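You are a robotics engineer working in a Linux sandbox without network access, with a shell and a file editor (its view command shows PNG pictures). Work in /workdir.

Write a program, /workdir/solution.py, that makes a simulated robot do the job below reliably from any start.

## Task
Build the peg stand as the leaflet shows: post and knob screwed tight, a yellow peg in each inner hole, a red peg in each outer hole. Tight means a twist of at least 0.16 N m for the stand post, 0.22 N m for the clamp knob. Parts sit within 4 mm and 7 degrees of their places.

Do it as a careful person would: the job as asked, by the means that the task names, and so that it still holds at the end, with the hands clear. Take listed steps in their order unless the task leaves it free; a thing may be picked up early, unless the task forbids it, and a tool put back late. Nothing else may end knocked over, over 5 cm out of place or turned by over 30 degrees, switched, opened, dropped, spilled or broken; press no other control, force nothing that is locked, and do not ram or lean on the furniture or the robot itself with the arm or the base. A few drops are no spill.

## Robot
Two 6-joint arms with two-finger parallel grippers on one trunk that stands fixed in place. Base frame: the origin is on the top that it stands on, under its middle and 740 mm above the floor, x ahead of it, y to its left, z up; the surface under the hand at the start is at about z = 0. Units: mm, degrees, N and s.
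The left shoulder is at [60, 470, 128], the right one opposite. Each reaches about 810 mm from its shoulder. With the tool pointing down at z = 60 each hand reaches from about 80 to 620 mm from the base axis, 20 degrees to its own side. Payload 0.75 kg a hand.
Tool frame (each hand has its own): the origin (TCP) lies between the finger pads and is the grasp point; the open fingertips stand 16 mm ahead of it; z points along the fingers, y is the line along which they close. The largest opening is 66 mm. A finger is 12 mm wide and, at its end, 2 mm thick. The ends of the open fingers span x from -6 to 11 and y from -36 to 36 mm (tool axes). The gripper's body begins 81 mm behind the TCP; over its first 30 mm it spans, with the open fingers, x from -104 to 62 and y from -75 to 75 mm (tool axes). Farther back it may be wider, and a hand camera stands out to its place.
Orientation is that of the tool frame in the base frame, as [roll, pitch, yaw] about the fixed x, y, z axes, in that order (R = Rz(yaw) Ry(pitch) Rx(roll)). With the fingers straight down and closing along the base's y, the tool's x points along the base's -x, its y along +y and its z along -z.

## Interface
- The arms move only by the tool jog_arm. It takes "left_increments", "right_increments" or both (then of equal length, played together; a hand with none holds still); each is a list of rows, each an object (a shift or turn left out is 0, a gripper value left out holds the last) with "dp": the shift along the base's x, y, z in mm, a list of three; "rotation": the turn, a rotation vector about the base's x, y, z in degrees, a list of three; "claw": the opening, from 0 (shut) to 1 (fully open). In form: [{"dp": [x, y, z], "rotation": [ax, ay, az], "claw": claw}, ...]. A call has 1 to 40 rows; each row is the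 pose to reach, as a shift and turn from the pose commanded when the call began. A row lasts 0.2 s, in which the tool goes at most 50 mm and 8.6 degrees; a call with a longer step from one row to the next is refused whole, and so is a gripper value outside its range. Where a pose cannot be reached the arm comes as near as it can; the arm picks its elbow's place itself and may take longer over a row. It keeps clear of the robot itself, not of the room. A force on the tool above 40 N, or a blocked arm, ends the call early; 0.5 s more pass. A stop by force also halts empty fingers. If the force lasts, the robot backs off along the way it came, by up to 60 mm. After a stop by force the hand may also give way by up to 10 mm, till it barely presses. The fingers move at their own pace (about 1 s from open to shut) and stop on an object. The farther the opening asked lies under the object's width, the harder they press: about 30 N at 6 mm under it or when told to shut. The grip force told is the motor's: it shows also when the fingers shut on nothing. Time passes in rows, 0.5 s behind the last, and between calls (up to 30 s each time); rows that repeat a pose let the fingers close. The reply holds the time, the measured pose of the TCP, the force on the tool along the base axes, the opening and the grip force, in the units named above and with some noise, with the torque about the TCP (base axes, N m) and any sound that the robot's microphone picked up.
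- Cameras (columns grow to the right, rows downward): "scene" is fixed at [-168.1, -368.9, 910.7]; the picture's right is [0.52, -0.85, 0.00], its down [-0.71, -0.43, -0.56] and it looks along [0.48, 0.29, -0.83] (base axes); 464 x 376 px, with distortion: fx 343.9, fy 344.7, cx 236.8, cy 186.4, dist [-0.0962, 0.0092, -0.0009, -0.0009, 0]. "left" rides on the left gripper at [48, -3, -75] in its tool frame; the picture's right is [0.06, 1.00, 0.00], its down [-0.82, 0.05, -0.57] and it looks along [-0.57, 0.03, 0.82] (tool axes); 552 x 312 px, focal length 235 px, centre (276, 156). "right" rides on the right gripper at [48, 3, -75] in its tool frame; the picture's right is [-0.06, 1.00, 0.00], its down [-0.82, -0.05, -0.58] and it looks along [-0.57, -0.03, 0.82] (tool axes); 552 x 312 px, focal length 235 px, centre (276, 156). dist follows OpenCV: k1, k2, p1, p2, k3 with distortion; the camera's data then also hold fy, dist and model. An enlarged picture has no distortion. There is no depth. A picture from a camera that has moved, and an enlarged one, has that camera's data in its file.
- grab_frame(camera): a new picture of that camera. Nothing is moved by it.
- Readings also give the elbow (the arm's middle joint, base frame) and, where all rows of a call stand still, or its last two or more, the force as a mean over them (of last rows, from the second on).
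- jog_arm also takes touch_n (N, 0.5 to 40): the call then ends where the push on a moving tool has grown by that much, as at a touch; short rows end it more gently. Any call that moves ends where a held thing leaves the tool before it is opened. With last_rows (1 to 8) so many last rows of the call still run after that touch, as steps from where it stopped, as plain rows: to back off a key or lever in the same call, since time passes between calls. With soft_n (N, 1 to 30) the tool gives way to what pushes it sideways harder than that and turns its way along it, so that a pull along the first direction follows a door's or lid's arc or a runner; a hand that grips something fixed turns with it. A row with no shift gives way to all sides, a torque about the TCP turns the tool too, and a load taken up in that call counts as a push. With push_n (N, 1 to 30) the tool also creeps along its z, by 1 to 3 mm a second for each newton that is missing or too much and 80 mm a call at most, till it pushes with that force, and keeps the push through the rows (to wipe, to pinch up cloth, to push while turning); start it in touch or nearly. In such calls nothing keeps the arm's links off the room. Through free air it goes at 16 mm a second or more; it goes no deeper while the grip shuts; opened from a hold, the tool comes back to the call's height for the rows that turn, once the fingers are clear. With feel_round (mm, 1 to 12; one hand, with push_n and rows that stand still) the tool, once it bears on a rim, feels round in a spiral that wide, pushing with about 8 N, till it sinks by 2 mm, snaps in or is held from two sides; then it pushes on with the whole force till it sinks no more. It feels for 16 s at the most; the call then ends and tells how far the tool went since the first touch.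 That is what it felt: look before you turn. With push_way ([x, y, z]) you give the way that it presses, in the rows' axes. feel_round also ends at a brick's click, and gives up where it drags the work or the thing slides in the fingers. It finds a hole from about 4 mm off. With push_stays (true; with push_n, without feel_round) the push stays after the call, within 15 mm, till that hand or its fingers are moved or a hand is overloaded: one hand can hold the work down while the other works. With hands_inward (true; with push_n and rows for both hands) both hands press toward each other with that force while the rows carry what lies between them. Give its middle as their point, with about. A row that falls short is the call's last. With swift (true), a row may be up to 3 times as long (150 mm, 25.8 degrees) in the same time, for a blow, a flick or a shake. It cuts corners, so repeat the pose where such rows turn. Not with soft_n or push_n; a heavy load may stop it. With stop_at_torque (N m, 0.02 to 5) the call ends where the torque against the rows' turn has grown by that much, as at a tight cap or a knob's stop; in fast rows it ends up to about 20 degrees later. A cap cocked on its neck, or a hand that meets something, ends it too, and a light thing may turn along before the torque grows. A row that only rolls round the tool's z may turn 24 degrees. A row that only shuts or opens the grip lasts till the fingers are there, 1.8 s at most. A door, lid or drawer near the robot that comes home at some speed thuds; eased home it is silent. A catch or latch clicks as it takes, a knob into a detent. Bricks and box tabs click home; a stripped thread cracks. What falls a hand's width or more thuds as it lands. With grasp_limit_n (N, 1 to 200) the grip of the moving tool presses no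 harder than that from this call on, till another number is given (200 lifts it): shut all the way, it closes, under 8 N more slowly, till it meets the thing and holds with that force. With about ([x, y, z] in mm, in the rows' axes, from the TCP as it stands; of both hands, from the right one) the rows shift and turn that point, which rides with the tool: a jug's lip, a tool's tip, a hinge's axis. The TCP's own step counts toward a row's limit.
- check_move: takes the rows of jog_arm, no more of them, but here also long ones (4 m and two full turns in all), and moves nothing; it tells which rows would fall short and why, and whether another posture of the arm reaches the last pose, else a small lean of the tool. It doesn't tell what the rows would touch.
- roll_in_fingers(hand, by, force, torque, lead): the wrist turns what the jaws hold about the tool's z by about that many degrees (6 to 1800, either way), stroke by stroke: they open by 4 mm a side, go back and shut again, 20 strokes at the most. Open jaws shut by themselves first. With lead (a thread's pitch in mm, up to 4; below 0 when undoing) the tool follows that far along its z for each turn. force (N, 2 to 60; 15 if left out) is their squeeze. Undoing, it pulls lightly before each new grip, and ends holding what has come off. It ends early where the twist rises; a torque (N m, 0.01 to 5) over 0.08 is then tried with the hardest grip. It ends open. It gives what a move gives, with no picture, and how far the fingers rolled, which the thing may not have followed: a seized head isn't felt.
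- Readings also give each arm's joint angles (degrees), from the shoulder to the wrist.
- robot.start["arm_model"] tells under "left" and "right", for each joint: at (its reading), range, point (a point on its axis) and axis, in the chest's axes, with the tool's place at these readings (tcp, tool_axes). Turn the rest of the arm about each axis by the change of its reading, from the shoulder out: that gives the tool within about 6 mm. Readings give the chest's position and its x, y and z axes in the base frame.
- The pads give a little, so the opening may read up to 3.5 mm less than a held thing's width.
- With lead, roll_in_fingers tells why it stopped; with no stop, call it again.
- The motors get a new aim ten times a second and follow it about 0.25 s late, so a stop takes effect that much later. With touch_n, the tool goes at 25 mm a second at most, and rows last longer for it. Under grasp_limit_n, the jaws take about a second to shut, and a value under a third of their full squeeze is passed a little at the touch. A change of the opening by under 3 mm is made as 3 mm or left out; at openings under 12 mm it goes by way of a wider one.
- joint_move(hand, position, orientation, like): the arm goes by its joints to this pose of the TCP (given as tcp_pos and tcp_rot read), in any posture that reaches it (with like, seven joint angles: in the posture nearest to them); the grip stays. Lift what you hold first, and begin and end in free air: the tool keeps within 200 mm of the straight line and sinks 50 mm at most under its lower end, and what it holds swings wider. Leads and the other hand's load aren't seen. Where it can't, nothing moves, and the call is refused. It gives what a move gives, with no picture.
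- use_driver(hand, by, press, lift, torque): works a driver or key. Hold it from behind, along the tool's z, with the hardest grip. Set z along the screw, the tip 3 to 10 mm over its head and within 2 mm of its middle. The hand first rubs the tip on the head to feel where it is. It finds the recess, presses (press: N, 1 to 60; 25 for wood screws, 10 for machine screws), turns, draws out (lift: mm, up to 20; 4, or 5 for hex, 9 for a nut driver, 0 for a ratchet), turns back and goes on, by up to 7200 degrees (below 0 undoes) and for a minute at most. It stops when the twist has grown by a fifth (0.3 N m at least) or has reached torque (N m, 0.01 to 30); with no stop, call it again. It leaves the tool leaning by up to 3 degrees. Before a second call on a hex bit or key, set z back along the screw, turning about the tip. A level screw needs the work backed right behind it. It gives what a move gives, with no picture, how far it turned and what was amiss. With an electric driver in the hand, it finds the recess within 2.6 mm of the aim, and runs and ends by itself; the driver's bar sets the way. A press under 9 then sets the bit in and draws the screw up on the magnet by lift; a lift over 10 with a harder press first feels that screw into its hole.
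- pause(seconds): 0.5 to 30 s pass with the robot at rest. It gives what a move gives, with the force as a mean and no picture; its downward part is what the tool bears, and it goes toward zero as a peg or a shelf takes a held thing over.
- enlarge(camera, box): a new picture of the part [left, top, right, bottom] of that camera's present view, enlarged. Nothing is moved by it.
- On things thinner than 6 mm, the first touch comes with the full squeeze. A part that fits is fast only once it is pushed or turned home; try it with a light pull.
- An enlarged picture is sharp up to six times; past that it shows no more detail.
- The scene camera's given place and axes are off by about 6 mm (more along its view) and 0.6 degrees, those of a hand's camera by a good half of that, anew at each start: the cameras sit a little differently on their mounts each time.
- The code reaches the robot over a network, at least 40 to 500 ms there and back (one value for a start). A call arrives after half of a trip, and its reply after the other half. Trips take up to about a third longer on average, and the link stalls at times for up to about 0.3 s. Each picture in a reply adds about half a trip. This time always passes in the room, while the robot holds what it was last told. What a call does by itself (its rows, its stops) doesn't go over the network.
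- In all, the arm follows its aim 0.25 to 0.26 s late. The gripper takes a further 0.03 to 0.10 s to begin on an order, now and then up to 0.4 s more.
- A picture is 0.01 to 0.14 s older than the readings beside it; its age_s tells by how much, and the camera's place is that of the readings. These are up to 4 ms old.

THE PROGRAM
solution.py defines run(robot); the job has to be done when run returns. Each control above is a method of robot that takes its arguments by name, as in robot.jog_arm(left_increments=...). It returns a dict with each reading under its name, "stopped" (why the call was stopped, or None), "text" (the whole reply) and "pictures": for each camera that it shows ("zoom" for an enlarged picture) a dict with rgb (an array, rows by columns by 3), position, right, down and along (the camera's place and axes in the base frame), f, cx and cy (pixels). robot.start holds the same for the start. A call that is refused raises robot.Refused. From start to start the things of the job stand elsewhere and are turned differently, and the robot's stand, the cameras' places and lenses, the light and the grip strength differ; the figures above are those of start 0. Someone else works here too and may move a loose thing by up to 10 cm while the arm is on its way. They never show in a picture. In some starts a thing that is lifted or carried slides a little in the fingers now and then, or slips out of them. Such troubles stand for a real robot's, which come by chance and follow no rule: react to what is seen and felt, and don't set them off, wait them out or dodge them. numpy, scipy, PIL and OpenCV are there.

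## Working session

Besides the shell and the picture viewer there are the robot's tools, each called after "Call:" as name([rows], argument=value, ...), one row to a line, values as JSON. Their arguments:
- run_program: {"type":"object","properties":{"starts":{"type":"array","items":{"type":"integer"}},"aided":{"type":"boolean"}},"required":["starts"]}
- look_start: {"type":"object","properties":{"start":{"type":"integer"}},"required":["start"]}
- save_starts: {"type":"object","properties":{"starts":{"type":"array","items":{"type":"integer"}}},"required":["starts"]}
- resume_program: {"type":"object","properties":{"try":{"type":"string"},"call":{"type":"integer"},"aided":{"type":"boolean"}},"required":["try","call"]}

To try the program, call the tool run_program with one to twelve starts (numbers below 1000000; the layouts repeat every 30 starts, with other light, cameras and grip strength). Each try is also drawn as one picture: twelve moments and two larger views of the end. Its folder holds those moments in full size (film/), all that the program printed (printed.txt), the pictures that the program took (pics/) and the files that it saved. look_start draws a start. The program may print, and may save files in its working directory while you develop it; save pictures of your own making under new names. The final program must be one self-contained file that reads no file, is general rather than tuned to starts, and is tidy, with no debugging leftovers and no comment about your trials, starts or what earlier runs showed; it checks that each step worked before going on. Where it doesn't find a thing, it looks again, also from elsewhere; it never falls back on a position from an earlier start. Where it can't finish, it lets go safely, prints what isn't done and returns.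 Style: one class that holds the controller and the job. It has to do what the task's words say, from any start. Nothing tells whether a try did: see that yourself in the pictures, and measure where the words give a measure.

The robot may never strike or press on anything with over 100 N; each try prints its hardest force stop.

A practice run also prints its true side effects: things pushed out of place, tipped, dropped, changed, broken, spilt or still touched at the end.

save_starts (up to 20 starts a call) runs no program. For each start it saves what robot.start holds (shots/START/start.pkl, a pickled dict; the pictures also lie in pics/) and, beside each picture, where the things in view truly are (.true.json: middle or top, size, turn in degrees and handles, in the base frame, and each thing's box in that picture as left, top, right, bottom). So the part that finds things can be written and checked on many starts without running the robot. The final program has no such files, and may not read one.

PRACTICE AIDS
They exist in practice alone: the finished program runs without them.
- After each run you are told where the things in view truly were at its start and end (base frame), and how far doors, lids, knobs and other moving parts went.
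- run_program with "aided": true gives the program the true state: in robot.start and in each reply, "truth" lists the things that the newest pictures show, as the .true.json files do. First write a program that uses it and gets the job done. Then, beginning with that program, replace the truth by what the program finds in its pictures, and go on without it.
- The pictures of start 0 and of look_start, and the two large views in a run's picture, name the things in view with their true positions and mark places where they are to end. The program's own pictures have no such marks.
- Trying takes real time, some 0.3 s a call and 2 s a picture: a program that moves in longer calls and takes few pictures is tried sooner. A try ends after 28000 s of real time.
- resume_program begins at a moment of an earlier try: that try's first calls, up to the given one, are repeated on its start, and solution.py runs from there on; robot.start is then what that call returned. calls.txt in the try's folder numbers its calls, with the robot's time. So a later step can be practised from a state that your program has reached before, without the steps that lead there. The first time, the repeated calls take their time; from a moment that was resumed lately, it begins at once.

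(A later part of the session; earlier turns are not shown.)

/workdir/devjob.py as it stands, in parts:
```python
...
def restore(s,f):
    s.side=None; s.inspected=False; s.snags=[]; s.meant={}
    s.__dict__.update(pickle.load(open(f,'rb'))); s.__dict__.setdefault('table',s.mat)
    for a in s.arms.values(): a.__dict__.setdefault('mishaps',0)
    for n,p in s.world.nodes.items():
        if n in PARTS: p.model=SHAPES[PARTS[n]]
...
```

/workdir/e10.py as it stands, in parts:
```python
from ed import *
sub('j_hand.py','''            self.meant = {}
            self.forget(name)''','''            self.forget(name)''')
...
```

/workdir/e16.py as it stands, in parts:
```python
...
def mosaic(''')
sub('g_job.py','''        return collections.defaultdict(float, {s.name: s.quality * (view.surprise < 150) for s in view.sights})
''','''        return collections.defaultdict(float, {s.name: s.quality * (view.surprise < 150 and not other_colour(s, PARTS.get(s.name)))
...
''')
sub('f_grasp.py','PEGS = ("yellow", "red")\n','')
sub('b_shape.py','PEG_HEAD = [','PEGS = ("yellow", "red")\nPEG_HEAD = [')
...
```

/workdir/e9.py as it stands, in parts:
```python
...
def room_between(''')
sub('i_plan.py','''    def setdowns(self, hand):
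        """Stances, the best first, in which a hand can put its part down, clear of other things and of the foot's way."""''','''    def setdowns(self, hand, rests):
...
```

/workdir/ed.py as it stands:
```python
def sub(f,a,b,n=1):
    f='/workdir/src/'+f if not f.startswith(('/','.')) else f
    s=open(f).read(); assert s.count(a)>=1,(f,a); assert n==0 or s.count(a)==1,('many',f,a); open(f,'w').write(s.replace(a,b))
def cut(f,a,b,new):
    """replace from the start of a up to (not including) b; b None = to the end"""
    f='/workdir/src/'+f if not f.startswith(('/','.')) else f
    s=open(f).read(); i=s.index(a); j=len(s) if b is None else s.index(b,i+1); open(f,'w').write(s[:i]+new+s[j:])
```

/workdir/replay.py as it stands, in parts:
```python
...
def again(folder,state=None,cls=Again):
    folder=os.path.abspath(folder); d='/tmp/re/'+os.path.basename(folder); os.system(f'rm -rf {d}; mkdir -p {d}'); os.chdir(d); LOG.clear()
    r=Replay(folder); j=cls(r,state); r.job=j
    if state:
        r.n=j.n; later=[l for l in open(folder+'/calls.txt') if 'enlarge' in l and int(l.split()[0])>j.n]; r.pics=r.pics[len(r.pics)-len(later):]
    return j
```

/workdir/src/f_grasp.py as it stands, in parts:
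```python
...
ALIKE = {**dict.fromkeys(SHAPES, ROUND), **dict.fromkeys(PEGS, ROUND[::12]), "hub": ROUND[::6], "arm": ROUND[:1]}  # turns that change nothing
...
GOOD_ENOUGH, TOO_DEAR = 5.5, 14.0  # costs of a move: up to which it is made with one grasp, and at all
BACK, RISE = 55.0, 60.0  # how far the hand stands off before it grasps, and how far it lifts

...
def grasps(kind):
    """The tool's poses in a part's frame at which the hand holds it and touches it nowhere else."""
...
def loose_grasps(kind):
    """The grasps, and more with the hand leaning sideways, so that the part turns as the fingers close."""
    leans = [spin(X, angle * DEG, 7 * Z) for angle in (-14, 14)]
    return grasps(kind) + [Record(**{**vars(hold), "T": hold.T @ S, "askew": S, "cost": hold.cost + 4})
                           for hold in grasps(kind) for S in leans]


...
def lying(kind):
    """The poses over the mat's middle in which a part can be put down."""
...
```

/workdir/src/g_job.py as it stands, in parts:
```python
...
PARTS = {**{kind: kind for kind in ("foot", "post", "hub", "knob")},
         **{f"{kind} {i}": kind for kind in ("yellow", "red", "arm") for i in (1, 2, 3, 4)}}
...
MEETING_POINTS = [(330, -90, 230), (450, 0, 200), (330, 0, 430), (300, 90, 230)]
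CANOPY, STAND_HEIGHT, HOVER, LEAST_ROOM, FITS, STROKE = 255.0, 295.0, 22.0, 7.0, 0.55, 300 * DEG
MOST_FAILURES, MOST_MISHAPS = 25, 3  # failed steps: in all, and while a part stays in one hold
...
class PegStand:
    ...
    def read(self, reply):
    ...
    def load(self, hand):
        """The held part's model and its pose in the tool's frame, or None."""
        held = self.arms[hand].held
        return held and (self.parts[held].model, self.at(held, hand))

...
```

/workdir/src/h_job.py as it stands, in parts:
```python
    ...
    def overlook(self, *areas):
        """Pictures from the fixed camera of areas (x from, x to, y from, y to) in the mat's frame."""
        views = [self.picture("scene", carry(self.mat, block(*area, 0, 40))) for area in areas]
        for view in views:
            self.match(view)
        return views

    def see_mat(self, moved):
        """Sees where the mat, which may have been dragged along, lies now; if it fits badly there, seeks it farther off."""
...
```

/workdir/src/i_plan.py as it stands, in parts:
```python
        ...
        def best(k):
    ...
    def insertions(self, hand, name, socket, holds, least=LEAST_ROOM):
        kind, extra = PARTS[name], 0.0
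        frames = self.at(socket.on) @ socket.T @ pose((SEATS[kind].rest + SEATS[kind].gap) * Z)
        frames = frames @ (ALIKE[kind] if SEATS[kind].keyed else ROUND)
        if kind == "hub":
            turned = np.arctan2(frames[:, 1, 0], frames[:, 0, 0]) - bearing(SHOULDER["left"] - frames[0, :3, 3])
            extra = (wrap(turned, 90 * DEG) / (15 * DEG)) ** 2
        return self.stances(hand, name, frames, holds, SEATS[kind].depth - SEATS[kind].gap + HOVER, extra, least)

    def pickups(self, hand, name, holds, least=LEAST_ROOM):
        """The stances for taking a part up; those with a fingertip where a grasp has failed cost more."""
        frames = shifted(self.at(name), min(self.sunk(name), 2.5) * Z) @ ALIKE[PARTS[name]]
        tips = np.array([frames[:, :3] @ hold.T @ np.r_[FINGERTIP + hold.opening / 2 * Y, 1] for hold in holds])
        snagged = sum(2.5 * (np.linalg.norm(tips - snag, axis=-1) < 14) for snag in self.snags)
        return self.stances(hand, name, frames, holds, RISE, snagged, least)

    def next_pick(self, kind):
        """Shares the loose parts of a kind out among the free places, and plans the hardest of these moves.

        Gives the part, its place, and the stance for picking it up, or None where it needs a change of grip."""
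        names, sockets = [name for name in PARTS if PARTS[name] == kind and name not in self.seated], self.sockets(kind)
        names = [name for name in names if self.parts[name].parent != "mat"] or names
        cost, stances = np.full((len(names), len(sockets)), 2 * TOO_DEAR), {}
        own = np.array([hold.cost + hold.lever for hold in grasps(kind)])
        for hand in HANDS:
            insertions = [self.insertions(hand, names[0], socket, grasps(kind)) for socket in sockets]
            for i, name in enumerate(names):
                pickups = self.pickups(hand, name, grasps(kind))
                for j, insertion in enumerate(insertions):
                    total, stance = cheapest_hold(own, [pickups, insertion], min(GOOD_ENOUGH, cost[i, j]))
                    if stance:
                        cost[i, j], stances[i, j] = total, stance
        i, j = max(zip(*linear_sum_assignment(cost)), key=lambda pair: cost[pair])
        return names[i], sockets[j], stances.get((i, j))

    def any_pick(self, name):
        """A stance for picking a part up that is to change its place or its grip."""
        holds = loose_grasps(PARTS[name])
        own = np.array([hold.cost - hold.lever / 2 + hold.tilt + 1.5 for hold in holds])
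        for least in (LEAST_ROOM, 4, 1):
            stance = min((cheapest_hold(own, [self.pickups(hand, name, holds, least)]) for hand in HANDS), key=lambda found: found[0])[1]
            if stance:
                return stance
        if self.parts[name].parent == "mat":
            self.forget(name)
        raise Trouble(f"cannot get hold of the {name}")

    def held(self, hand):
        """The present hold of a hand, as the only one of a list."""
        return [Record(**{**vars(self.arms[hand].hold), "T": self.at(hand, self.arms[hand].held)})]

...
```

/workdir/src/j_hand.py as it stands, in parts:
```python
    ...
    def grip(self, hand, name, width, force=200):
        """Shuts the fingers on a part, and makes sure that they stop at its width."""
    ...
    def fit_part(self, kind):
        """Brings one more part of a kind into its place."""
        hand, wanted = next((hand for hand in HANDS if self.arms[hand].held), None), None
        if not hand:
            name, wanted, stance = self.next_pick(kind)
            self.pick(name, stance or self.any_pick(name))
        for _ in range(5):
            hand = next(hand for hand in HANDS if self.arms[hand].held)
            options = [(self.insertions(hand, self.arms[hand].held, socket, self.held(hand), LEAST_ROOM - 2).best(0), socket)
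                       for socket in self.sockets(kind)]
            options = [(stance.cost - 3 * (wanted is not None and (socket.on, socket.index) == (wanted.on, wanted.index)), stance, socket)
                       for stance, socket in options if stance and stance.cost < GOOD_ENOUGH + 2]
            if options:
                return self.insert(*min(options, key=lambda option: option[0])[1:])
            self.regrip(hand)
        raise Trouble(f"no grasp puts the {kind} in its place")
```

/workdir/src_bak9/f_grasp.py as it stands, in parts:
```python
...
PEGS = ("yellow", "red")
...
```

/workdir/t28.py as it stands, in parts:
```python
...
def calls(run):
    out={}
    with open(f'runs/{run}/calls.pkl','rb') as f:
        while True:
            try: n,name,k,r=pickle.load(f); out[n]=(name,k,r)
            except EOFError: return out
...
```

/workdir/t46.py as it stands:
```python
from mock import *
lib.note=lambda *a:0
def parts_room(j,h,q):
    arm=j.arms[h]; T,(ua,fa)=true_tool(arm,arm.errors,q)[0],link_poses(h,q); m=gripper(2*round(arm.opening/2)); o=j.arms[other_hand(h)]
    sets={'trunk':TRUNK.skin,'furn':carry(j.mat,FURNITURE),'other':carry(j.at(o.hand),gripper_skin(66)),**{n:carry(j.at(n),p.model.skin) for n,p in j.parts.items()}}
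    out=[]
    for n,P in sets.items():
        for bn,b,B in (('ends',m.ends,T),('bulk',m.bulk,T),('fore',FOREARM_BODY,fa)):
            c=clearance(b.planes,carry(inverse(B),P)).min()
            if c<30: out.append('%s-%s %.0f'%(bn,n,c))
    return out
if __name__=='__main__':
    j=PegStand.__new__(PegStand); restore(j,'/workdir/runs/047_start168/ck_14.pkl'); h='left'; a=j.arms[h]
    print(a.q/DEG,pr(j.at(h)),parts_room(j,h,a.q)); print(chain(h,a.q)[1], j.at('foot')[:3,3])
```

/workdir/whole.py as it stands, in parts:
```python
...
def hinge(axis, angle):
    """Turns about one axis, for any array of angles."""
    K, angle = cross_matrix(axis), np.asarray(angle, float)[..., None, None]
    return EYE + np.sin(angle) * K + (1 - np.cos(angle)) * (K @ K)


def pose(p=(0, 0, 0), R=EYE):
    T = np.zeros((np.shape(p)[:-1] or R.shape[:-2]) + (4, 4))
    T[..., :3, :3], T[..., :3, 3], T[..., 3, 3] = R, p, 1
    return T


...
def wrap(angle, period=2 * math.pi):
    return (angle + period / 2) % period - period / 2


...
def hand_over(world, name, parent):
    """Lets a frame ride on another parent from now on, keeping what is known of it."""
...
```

```bash
cd /workdir; cat > e17.py <<'E'
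from ed import *
sub('g_job.py','CANOPY, STAND_HEIGHT, HOVER, LEAST_ROOM, FITS, STROKE = 255.0, 295.0, 22.0, 7.0, 0.55, 300 * DEG','CANOPY, STAND_HEIGHT, HOVER, FITS, STROKE = 255.0, 295.0, 22.0, 0.55, 300 * DEG')
sub('f_grasp.py','''BACK, RISE = 55.0, 60.0''','''LEAST_ROOM = 7.0  # round a hand that takes or places a part; less will do for a peg, whose grasp is hard to change
ROOM_FOR = {kind: LEAST_ROOM - 3 * (kind in PEGS) for kind in SHAPES}
BACK, RISE = 55.0, 60.0''')
sub('i_plan.py','''            insertions = [self.insertions(hand, names[0], socket, grasps(kind)) for socket in sockets]
            for i, name in enumerate(names):
                pickups = self.pickups(hand, name, grasps(kind))
''','''            insertions = [self.insertions(hand, names[0], socket, grasps(kind), ROOM_FOR[kind]) for socket in sockets]
            for i, name in enumerate(names):
                pickups = self.pickups(hand, name, grasps(kind), ROOM_FOR[kind])
''')
sub('i_plan.py','def pickups(self, hand, name, holds, least=LEAST_ROOM):','def pickups(self, hand, name, holds, least):')
sub('j_hand.py','self.held(hand), LEAST_ROOM - 2).best(0), socket)','self.held(hand), ROOM_FOR[kind] - 2).best(0), socket)')
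sub('i_plan.py','''        """A stance for picking a part up that is to change its place or its grip."""
        holds = loose_grasps(PARTS[name])
        own = np.array([hold.cost - hold.lever / 2 + hold.tilt + 1.5 for hold in holds])
''','''        """A stance for picking a part up that is to change its place or its grip, if possible so that it can be laid down."""
        holds, ups = loose_grasps(PARTS[name]), (lying(PARTS[name])[:, None] @ ALIKE[PARTS[name]])[..., 2, :]
        own = np.array([hold.cost - hold.lever / 2 + hold.tilt + 1.5 + 3 * ((ups @ hold.T[:, 2]).min() > -0.7) for hold in holds])
''')
sub('i_plan.py','extra = (wrap(turned, 90 * DEG) / (15 * DEG)) ** 2','extra = (wrap(turned - 5 * DEG, 90 * DEG) / (15 * DEG)) ** 2')
E
python e17.py; export OMP_NUM_THREADS=1
cat > t55.py <<'E'
from t46 import *
for kind in ('post','hub','knob','arm','red'):
    ups=(lying(kind)[:,None]@ALIKE[kind])[...,2,:]
    c=collections.Counter((h.width,round(h.tilt/DEG)) for h in grasps(kind) if (ups@h.T[:,2]).min()>-0.7); print(kind,len(grasps(kind)),dict(c))
E
python t55.py
python - <<'E'
import glob,re,numpy as np
v=[]
for f in glob.glob('/workdir/runs/04[0-8]_start*/log.txt'):
    L=open(f).read().split('\n')
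    for a,l in zip(L,L[1:]):
        if 'see s' in l and ('glide' in a or 'TROUBLE' in a or 'jaws' in a):
            q=eval(l[l.rfind('['):]); v.append((round(np.mean(q or 0)),f[14:27],l[:12],q))
v.sort(); print(len(v)); [print(x) for x in v[:45] if '197' not in x[1] and '195' not in x[1]]
E
```

```text
post 168 {(22, 140): 7, (22, 150): 5, (22, 40): 5}
hub 225 {}
knob 165 {(31.8, 50): 6, (31.8, 60): 6, (31.8, 70): 6, (48.4, 50): 6, (48.4, 60): 6, (48.4, 70): 6}
arm 593 {(27, 40): 12, (27, 60): 12, (27, 70): 12, (27, 80): 10, (27, 90): 10, (27, 100): 10, (27, 110): 12, (27, 120): 12, (27, 130): 19, (27, 50): 10, (11.3, 50): 10, (11.3, 130): 10, (11.3, 120): 4, (11.3, 110): 4, (11.3, 100): 4, (11.3, 90): 4, (11.3, 80): 4, (11.3, 70): 4, (11.3, 60): 4}
red 864 {(25, 0): 72, (25, 10): 72, (25, 20): 72, (25, 30): 72, (25, 40): 54, (25, 50): 42, (25, 60): 42, (25, 100): 42, (25, 110): 42, (25, 70): 30, (25, 80): 30, (25, 90): 30}
553
(67, '040_start79/l', '[246 437s]  ', [79, 73, 81, 44, 60])
(69, '040_start79/l', '[305 546s]  ', [81, 78, 81, 50, 56])
(70, '040_start69/l', '[606 1138s] ', [85, 68, 71, 56])
(70, '040_start69/l', '[624 1179s] ', [86, 68, 68, 60])
(71, '040_start79/l', '[391 703s]  ', [80, 75, 77, 61, 61])
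(71, '046_start118/', '[759 1332s] ', [82, 68, 64])
(71, '047_start174/', '[43 84s]   s', [83, 76, 72, 53, 73])
(72, '040_start81/l', '[594 1026s] ', [75, 66, 76])
(72, '040_start81/l', '[604 1047s] ', [76, 74, 76, 63])
(72, '043_start91/l', '[692 1306s] ', [77, 72, 74, 60, 77])
(73, '040_start81/l', '[41 79s]   s', [75, 69, 75, 80, 68])
(73, '041_start88/l', '[344 553s]  ', [77, 83, 83, 64, 56])
(73, '043_start91/l', '[342 640s]  ', [76, 68, 75, 79, 66])
(73, '043_start91/l', '[699 1320s] ', [77, 75, 75, 62, 76])
(73, '043_start91/l', '[758 1434s] ', [76, 78, 79, 59, 74])
(73, '043_start91/l', '[773 1457s] ', [77, 78, 79, 59, 74])
(73, '043_start91/l', '[776 1461s] ', [77, 78, 79, 59, 74])
(73, '043_start91/l', '[794 1489s] ', [77, 78, 79, 59, 74])
(73, '047_start178/', '[289 528s]  ', [82, 65, 63, 80, 76])
(73, '047_start178/', '[292 533s]  ', [82, 65, 63, 80, 77])
(74, '040_start81/l', '[696 1203s] ', [76, 76, 75, 68])
(74, '040_start81/l', '[702 1210s] ', [76, 76, 76, 69])
(74, '043_start102/', '[572 1074s] ', [86, 68, 74, 68])
```

```bash
cd /workdir; cat > t56.py <<'E'
from replay import *
import re
def mk(d,ck):
    j=again(d,d+'/ck_%02d.pkl'%ck); return j
for d in sorted(glob.glob('/workdir/runs/048_start*')):
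    L=open(d+'/log.txt').read().split('\n')
    for i,l in enumerate(L):
        m=re.search(r'checkpoint (\d+)',l)
        if m: ck=int(m.group(1))
        if 'STEP slide_stand' in l and 'right' in l: break
    pics=sorted(glob.glob(d+'/pics/*_zoom.png'),key=lambda f:int(os.path.basename(f).split('_')[0]))
    P=dict(zip([int(l.split()[0]) for l in open(d+'/calls.txt') if 'enlarge' in l],pics))
    out=[]
    for off in ((0,0,0),(30,60,3),(-50,-40,-5)):
        j0=PegStand.__new__(PegStand); restore(j0,d+'/ck_%02d.pkl'%ck)
        j=PegStand.__new__(PegStand); restore(j,d+'/ck_%02d.pkl'%(ck+1)); f=P[j.n-1]
        p=json.load(open(f[:-3]+'json')); p['rgb']=np.array(Image.open(f).convert('RGB'))
        j.robot=Record(enlarge=lambda **k:{'pictures':{'zoom':p}})
        M=j.mat; hand_over(j.world,'foot',None); j.world.nodes['mat'].T=j.mat=j0.mat@pose([off[0],off[1],0],hinge(Z,off[2]*DEG))
        j.see_mat(8); v,=j.overlook((-230,200,-430,430))
        out.append('%s %d'%((j.mat-j0.mat)[:2,3].round(),100*np.mean([s.quality for s in v.sights if s.name=='mat'])))
    print(d[-8:],(M-j0.mat)[:2,3].round(),*out)
E
export OMP_NUM_THREADS=1; time python t56.py
```

```text
start180 [  1. -10.] [  1. -10.] 82 [  0. -10.] 82 [ 0. -9.] 82
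start181 [-2. -8.] [-2. -8.] 77 [-2. -9.] 77 [-3. -8.] 77
start183 [-2. -8.] [-2. -8.] 83 [-3. -8.] 83 [-2. -8.] 83
start184 [-2. -6.] [-2. -6.] 84 [-2. -6.] 83 [-2. -5.] 83
start185 [-1. -9.] [-2. -8.] 83 [-1. -8.] 83 [-1. -8.] 83
start186 [ 1. -6.] [ 1. -6.] 82 [ 1. -6.] 82 [ 1. -6.] 82
start187 [-2. -7.] [-2. -7.] 78 [-2. -7.] 78 [-2. -7.] 78
start191 [  0. -12.] [ -0. -11.] 79 [ -0. -11.] 79 [-62.  -7.] 62
start193 [ -0. -30.] [  0. -30.] 75 [  0. -30.] 75 [  0. -30.] 75
start195 [ -7. -23.] [ -6. -53.] 78 [-6. 23.] 44 [ -6. -53.] 78
start196 [-1. -7.] [-1. -7.] 82 [-1. -7.] 81 [-1. -7.] 82
start197 [-15.   3.] [-14. -57.] 83 [-14. -58.] 83 [-14. -58.] 83
real	0m34.760s
user	0m33.814s
sys	0m0.307s
```

```bash
cd /workdir && ls && wc -l src/*.py && cat mk && grep -n "FITS" src/*.py
```

```text
__pycache__
an1.py
an2.py
an3.py
cl.py
dev.py
devjob.py
e1.py
e10.py
e11.py
e12.py
e13.py
e14.py
e15.py
e16.py
e17.py
e2.py
e3.py
e4.py
e5.py
e6.py
e7.py
e8.py
e9.py
ed.py
exp1.py
fing.py
geom.py
id1.py
id2.py
ident.pkl
ident.py
ident2.py
ident3.py
lay.py
lay2.py
lg
lib.py
mk
mock.py
mont.py
mt.py
obs2.pkl
ortho.py
pics
rawv.py
replay.py
rp.py
runs
shapefit.py
shots
sm
solution.py
solution_042.py
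src
src_bak1
src_bak2
src_bak3
src_bak4
src_bak5
src_bak6
src_bak7
src_bak8
src_bak9
start0
t1.py
t10.py
t11.py
t12.py
t13.py
t14.py
t15.py
t16.py
t17.py
t18.py
t19.py
t2.py
t20.py
t21.py
t22.py
t23.py
t24.py
t25.py
t26.py
t27.py
t28.py
t29.py
t3.py
t30.py
t31.py
t32.py
t33.py
t34.py
t35.py
t36.py
t37.py
t38.py
t39.py
t4.py
t40.py
t41.py
t42.py
t43.py
t44.py
t45.py
t46.py
t47.py
t48.py
t49.py
t5.py
t50.py
t51.py
t52.py
t53.py
t54.py
t55.py
t56.py
t6.py
t7.py
t8.py
t9.py
v
whole.py
   127 src/a_geo.py
   192 src/b_shape.py
   145 src/c_vision.py
   153 src/d_kin.py
   180 src/e_world.py
   184 src/f_find.py
   106 src/f_grasp.py
   358 src/g_job.py
    91 src/h_job.py
   164 src/i_plan.py
   318 src/j_hand.py
   329 src/k_stand.py
  2347 total
#!/bin/bash
# mk [state] [fails] [stop_at]
cat > /workdir/solution.py <<E
import sys; sys.path.insert(0,'/workdir')
import devjob, lib
def run(robot):
    lib.STOP_FAILS=${2:-4}; lib.STOP_AT=${3:-None}
    devjob.go(robot, state=$( [ -n "$1" ] && echo "'/workdir/runs/$1.pkl'" || echo None))
E
src/g_job.py:12:CANOPY, STAND_HEIGHT, HOVER, FITS, STROKE = 255.0, 295.0, 22.0, 0.55, 300 * DEG
src/g_job.py:282:        fitting = min(sight.quality for sight in sights) > FITS + 0.15
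src/h_job.py:30:        if np.mean([sight.quality for sight in view.sights if sight.name == "mat"] or 0) < FITS + 0.05:
src/j_hand.py:32:        if arm.opening < 6 or self.look(hand, name)[name] < FITS:
src/j_hand.py:64:            if fits[name] < FITS + 0.18 * (moved and not on_stand) and not giver:
src/j_hand.py:187:        if "hub" in self.seated and "knob" not in self.tight and fits.get("hub", 1) < FITS:
src/j_hand.py:219:            if fits["stand"] < 0.8 * FITS:
src/j_hand.py:222:            if turned and fits["stand"] < 0.8 * FITS:
src/j_hand.py:226:            return min(fits[name], fits[socket.on]) > FITS
src/j_hand.py:291:            if fits[name] > FITS + 0.1 * (side < 2) and norm(miss[:2]) < 5 and upright:
src/j_hand.py:295:        if fits[name] < FITS:
src/j_hand.py:296:            self.lose(name if fits["stand"] > 0.8 * FITS else "foot")
src/k_stand.py:73:        if self.match(view, "foot", shifted(self.parts["foot"].T, ring(2 * moved, 0, 5)))[name] < FITS:
src/k_stand.py:104:                if np.mean([*self.overlook_stand(np.arange(8, 360, 8) * DEG).values()] or 0) > FITS:
src/k_stand.py:191:        if self.look(hand, name)[name] < FITS:
src/k_stand.py:249:        if np.mean([*fits.values()] or 0) < FITS:
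src/k_stand.py:251:        for name in [name for name in self.seated if PARTS[name] in PEGS and fits.get(name, 0) < FITS + 0.1]:
src/k_stand.py:301:        if "foot" in self.parts and np.mean([*self.overlook_stand().values()] or 1) < 0.8 * FITS:
```

```bash
cd /workdir && cat src/h_job.py
```

```text
    # ------------------------------------------------------------ finding the parts

    def look_down(self, hand, spot):
        """A picture of a spot on the table (in the mat's frame) from as steeply above as the hand can get."""
        point = carry(self.mat, [*spot, 20])
        self.travel(hand, self.viewpoint(hand, [point], (400, 440), lambda way: (np.arccos(-way[:, 2]) / (14 * DEG)) ** 2))
        if not self.arms[hand].oriented:
            wide = self.picture(hand)
            self.arms[hand].oriented = self.see_fingers(wide)
            self.orient(wide, 90, 9)
            self.match(wide)
        lens = self.lenses[hand]
        corners = sight_lines(lens, lens.size * [[0.2, 0], [0.8, 0.6]]) * 400
        view = self.picture(hand, carry(self.at(hand + " camera"), corners), 0)
        self.match(view)
        return view

    def overlook(self, *areas):
        """Pictures from the fixed camera of areas (x from, x to, y from, y to) in the mat's frame."""
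        views = [self.picture("scene", carry(self.mat, block(*area, 0, 40))) for area in areas]
        for view in views:
            self.match(view)
        return views

    def see_mat(self, moved):
        """Sees where the mat, which may have been dragged along, lies now; if it fits badly there, seeks it farther off."""
        loosen(self.world, "mat", spread((moved, moved, 0), (0, 0, moved / 8)), self.mat)
        view, = self.overlook((-230, 200, -430, 430))
        if np.mean([sight.quality for sight in view.sights if sight.name == "mat"] or 0) < FITS + 0.05:
            loosen(self.world, "mat", spread((40, 40, 0), (0, 0, 5)), self.mat)
            self.orient(view, 100, 10)
            self.overlook((-230, 200, -430, 430))

    def recognise(self, views, names=PARTS):
        """Seeks the missing parts in pictures: first those that fit well, then those that fit less well."""
        for view in views:
            colour_maps(view)
        for least in (0.66, 0.54):
            absent = set()
            for name in [name for name in names if name not in self.parts]:
                kind = PARTS[name]
                known = [(part.model, self.at(other, "mat")) for other, part in self.parts.items()]
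                found = None if kind in absent else find_part(views, kind, known, least)
                if found is None:
                    absent.add(kind)
                    continue
                part = self.parts[name] = put(self.world, name, "mat", found.T, np.zeros(6), SHAPES[kind])
                self.world.cov[part.at, part.at] = 3 * found.cov
                loosen(self.world, name, spread(1.5, 0.7))

    def survey(self):
        """Finds the mat, and then the parts, with both hands above the height of a standing post."""
        view = self.picture("scene")
        self.table = self.mat = find_mat(view, view.told, pose([380, 0, 0]), 200, np.arange(-30, 31) * DEG)
        put(self.world, "mat", None, self.mat, spread((20, 20, 0.3), (0.05, 0.05, 1.5)))
        for hand, arm in self.arms.items():
            raised = arm.q.copy()
            while chain(hand, raised)[0][2, 3] < CANOPY + 40 and raised[1] > JOINT_RANGE[1, 0]:
                raised[1] -= DEG
            self.swing(hand, raised)
        self.floor, views = CANOPY, []
        try:
            for hand in reversed(HANDS):
                self.park(other_hand(hand))
                views += [self.look_down(hand, spot) for spot in SPOTS[hand]]
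                self.recognise(views, ["foot"])
            self.park("left")
            self.orient(self.picture("scene", carry(self.mat, MAT.corners), 30), 60, 2)
            self.recognise(views + self.overlook((-230, 200, -430, 10), (-230, 200, -10, 430)))
            self.table = self.mat
            for name in PARTS:
                if name not in self.parts:
                    self.seek(name, (-150, 170) if PARTS[name] == "arm" else (0, -150), views)
        finally:
            self.floor = 0.0

    def seek(self, name, near, views=()):
        """Looks for a part from more and more places, the nearest to a spot (in the mat's frame) first."""
        views = list(views)
        for spot in [near, *sorted(SEARCH, key=lambda spot: norm(np.subtract(spot, near)))]:
            hand = min(HANDS, key=lambda h: norm(carry(self.mat, [*spot, 0]) - SHOULDER[h]))
            self.park(other_hand(hand))
            try:
                views.append(self.look_down(hand, spot))
            except Trouble:
                continue
            self.recognise(views[-6:])
            if name in self.parts:
                return
        raise Trouble(f"cannot find the {name}")
```

```bash
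cd /workdir && export OMP_NUM_THREADS=1 && python - <<'E'
from ed import *
sub('h_job.py','or 0) < FITS + 0.05:','or 0) < FITS + 0.1:')
E
python -c "import lib" && cat t48.py && (time timeout 500 python t48.py) 2>&1 | tail -50
```

```text
from t46 import *
import glob,re
class Done(BaseException): pass
def ap(s,name,hands,tools,opening,extra):
    tools,hold=s.at(name)@tools,Record(T=pose(),opening=opening)
    out=[]
    for hand in hands:
        w=np.abs(bearing_many((tools@pose(-HAND_LENGTH*Z))[:,:3,3]-SHOULDER[hand]))/DEG
        for lo,hi in ((0,62),(62,74),(74,180)):
            st=s.stances(hand,None,tools,[hold],25.0,extra(hand,tools)+np.where((w>=lo)&(w<hi),0,np.inf)).best(0)
            if st: out.append('%s %s %.1f'%(hand[0],(st.backed/DEG).round().astype(int)[[0,2,4]],st.cost))
    print('    ',' | '.join(out)); raise Done
def bearing_many(v): return np.arctan2(v[:,1],v[:,0])
for d in sorted(glob.glob('/workdir/runs/04[4-7]_start*')):
    if not os.path.exists(d+'/log.txt'): continue
    L=open(d+'/log.txt').read().split('\n')
    for i,l in enumerate(L):
        m=re.search(r'checkpoint (\d+)',l)
        if m: ck=int(m.group(1))
        if 'STEP slide_stand' in l and 'right' in l:
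            j=PegStand.__new__(PegStand); restore(j,d+'/ck_%02d.pkl'%ck); j.approach=functools.partial(ap,j)
            print(d[-12:],ck,j.at('foot')[:2,3].round(),carry(j.mat,j.site('right',480))[:2].round())
            try: j.slide_stand('right',480)
            except Done: pass
            except AttributeError: print('    clears way')
046_start133 19 [273.  82.] [263. -36.]
     l [-35  87  91] 0.6 | l [-71 152 -44] 2.1 | l [-84 143 -42] 2.0 | r [47 51 87] 1.4 | r [ 72 118 -18] 5.9 | r [ 89 105 -49] 3.1
046_start135 25 [300. 109.] [297. -54.]
     l [-29 104  76] 1.0 | l [-67 153 -44] 2.2 | l [-87 104  79] 2.1 | r [85 83 52] 9.1
046_start141 19 [297. 115.] [297. -49.]
     l [-41 154 -51] 1.2 | l [-79 152 -53] 2.4 | l [-86 111  67] 2.7 | r [ 52  97 -35] 14.6 | r [87 78 62] 3.3
046_start142 18 [304. 116.] [314. -62.]
     l [-27 117  65] 0.8 | l [-80 131  47] 2.0 | l [-87 108  77] 1.7 | r [46 48 80] 9.8 | r [87 59 72] 1.7
046_start143 17 [282.  95.] [294. -46.]
     l [-29  97  87] 0.6 | l [-77 150 -45] 2.3 | l [-83 136 -40] 1.7 | r [87 93 46] 9.4
046_start143 18 [301. -38.] [306. -57.]
     l [-41  68  85] 0.6 | l [-69 127 -30] 2.2 | l [-85  70  80] 2.1 | r [ 73 132 -23] 8.1 | r [86 97 67] 2.2
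046_start146 19 [267.  93.] [271. -41.]
     l [-44 153 -47] 1.2 | l [-63 156 -43] 2.1 | l [-87 137 -44] 1.8 | r [47 59 80] 2.0 | r [ 82 104  31] 2.8
046_start147 18 [278.  88.] [273. -42.]
     l [-34 143 -51] 1.4 | l [-65 152 -41] 2.2 | l [-81 147 -48] 2.4 | r [48 73 68] 1.0 | r [ 61 114 -24] 10.5 | r [85 99 41] 2.8
/046_start91 16 [284.  91.] [272. -38.]
     l [-26 123  66] 1.1 | l [-71 153 -47] 2.3 | l [-80 139 -39] 1.7 | r [47 86 59] 9.1 | r [ 83 101  34] 4.5
/046_start91 17 [271. -26.] [273. -41.]
     l [-44  90  65] 0.9 | l [-69 134 -37] 2.1 | l [-85 113  42] 1.7 | r [37 73 96] 1.5 | r [ 72 139 -30] 13.2 | r [ 82 129 -34] 3.3
/046_start94 18 [267.  86.] [260. -33.]
     l [-45 152 -49] 1.2 | l [-63 155 -45] 2.2 | l [-87 136 -47] 1.8 | r [48 84 60] 0.8 | r [ 65 118 -21] 13.9 | r [ 82 107  30] 2.9
047_start152 12 [300. 109.] [311. -60.]
     l [-40 153 -47] 1.1 | l [-76 150 -50] 2.4 | l [-87 111  73] 1.3 | r [45 60 75] 9.4 | r [ 73 103  21] 11.3 | r [87 60 77] 2.8
047_start159 13 [298. 111.] [285. -46.]
     l [-24 134 -59] 1.0 | l [-76 143 -35] 2.0 | l [-87 109  76] 2.6 | r [47 55 76] 6.6 | r [88 60 72] 3.5
047_start160 13 [263.  81.] [261. -33.]
     l [-36  90  88] 0.6 | l [-75 152 -47] 2.2 | l [-87 143 -46] 2.2 | r [48 52 85] 2.6 | r [84 97 40] 3.7
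047_start162 12 [260.  80.] [268. -39.]
     l [-33 129  61] 0.9 | l [-66 154 -44] 2.1 | l [-90 135 -46] 1.8 | r [46 40 97] 2.1 | r [ 85 107  34] 2.9
047_start164 13 [301. 101.] [293. -51.]
     l [-27 127  61] 1.1 | l [-77 149 -48] 2.3 | l [-83 134 -44] 2.6 | r [47 66 68] 5.1 | r [87 53 76] 3.6
047_start168 13 [292. 102.] [273. -40.]
     l [-24 126 -64] 0.8 | l [-72 152 -47] 2.4 | l [-86 100  82] 1.3 | r [48 73 66] 1.7 | r [89 74 65] 2.1
047_start169 11 [240.  78.] [244. -26.]
     l [-35  98  84] 0.7 | l [-64 155 -45] 2.1 | l [-89 137 -43] 2.0 | r [50 57 85] 4.9 | r [ 88 105  39] 5.4
047_start170 13 [264.  81.] [246. -27.]
     l [-30 129 -62] 0.8 | l [-64 154 -44] 2.1 | l [-81 149 -49] 2.4 | r [46 35 98] 5.9 | r [ 84 108  31] 4.7
047_start174 11 [286.  96.] [273. -40.]
     l [-28 127  61] 1.1 | l [-78 150 -49] 2.3 | l [-84 136 -45] 1.7 | r [48 75 62] 8.1 | r [86 91 44] 9.8
047_start175 11 [265.  84.] [240. -18.]
     l [-32 134 -54] 0.9 | l [-72 153 -43] 2.2 | l [-86 146 -51] 2.5 | r [47 53 86] 13.2 | r [ 63 116 -26] 13.0 | r [ 87 101  39] 10.0
047_start178 16 [225.  68.] [264. -37.]
     l [-37 133 -56] 0.9 | l [-76 153 -45] 2.2 | l [-91 147 -52] 2.4 | r [48 55 93] 2.9 | r [ 61 124 -41] 14.2 | r [ 90 112  35] 3.1
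047_start179 12 [277.  82.] [318. -66.]
     l [-52 152 -43] 1.3 | l [-70 152 -44] 2.2 | l [-90 116  67] 1.4 | r [44 46 91] 11.9 | r [88 69 71] 2.0

real	0m17.846s
user	0m17.268s
sys	0m0.253s
```

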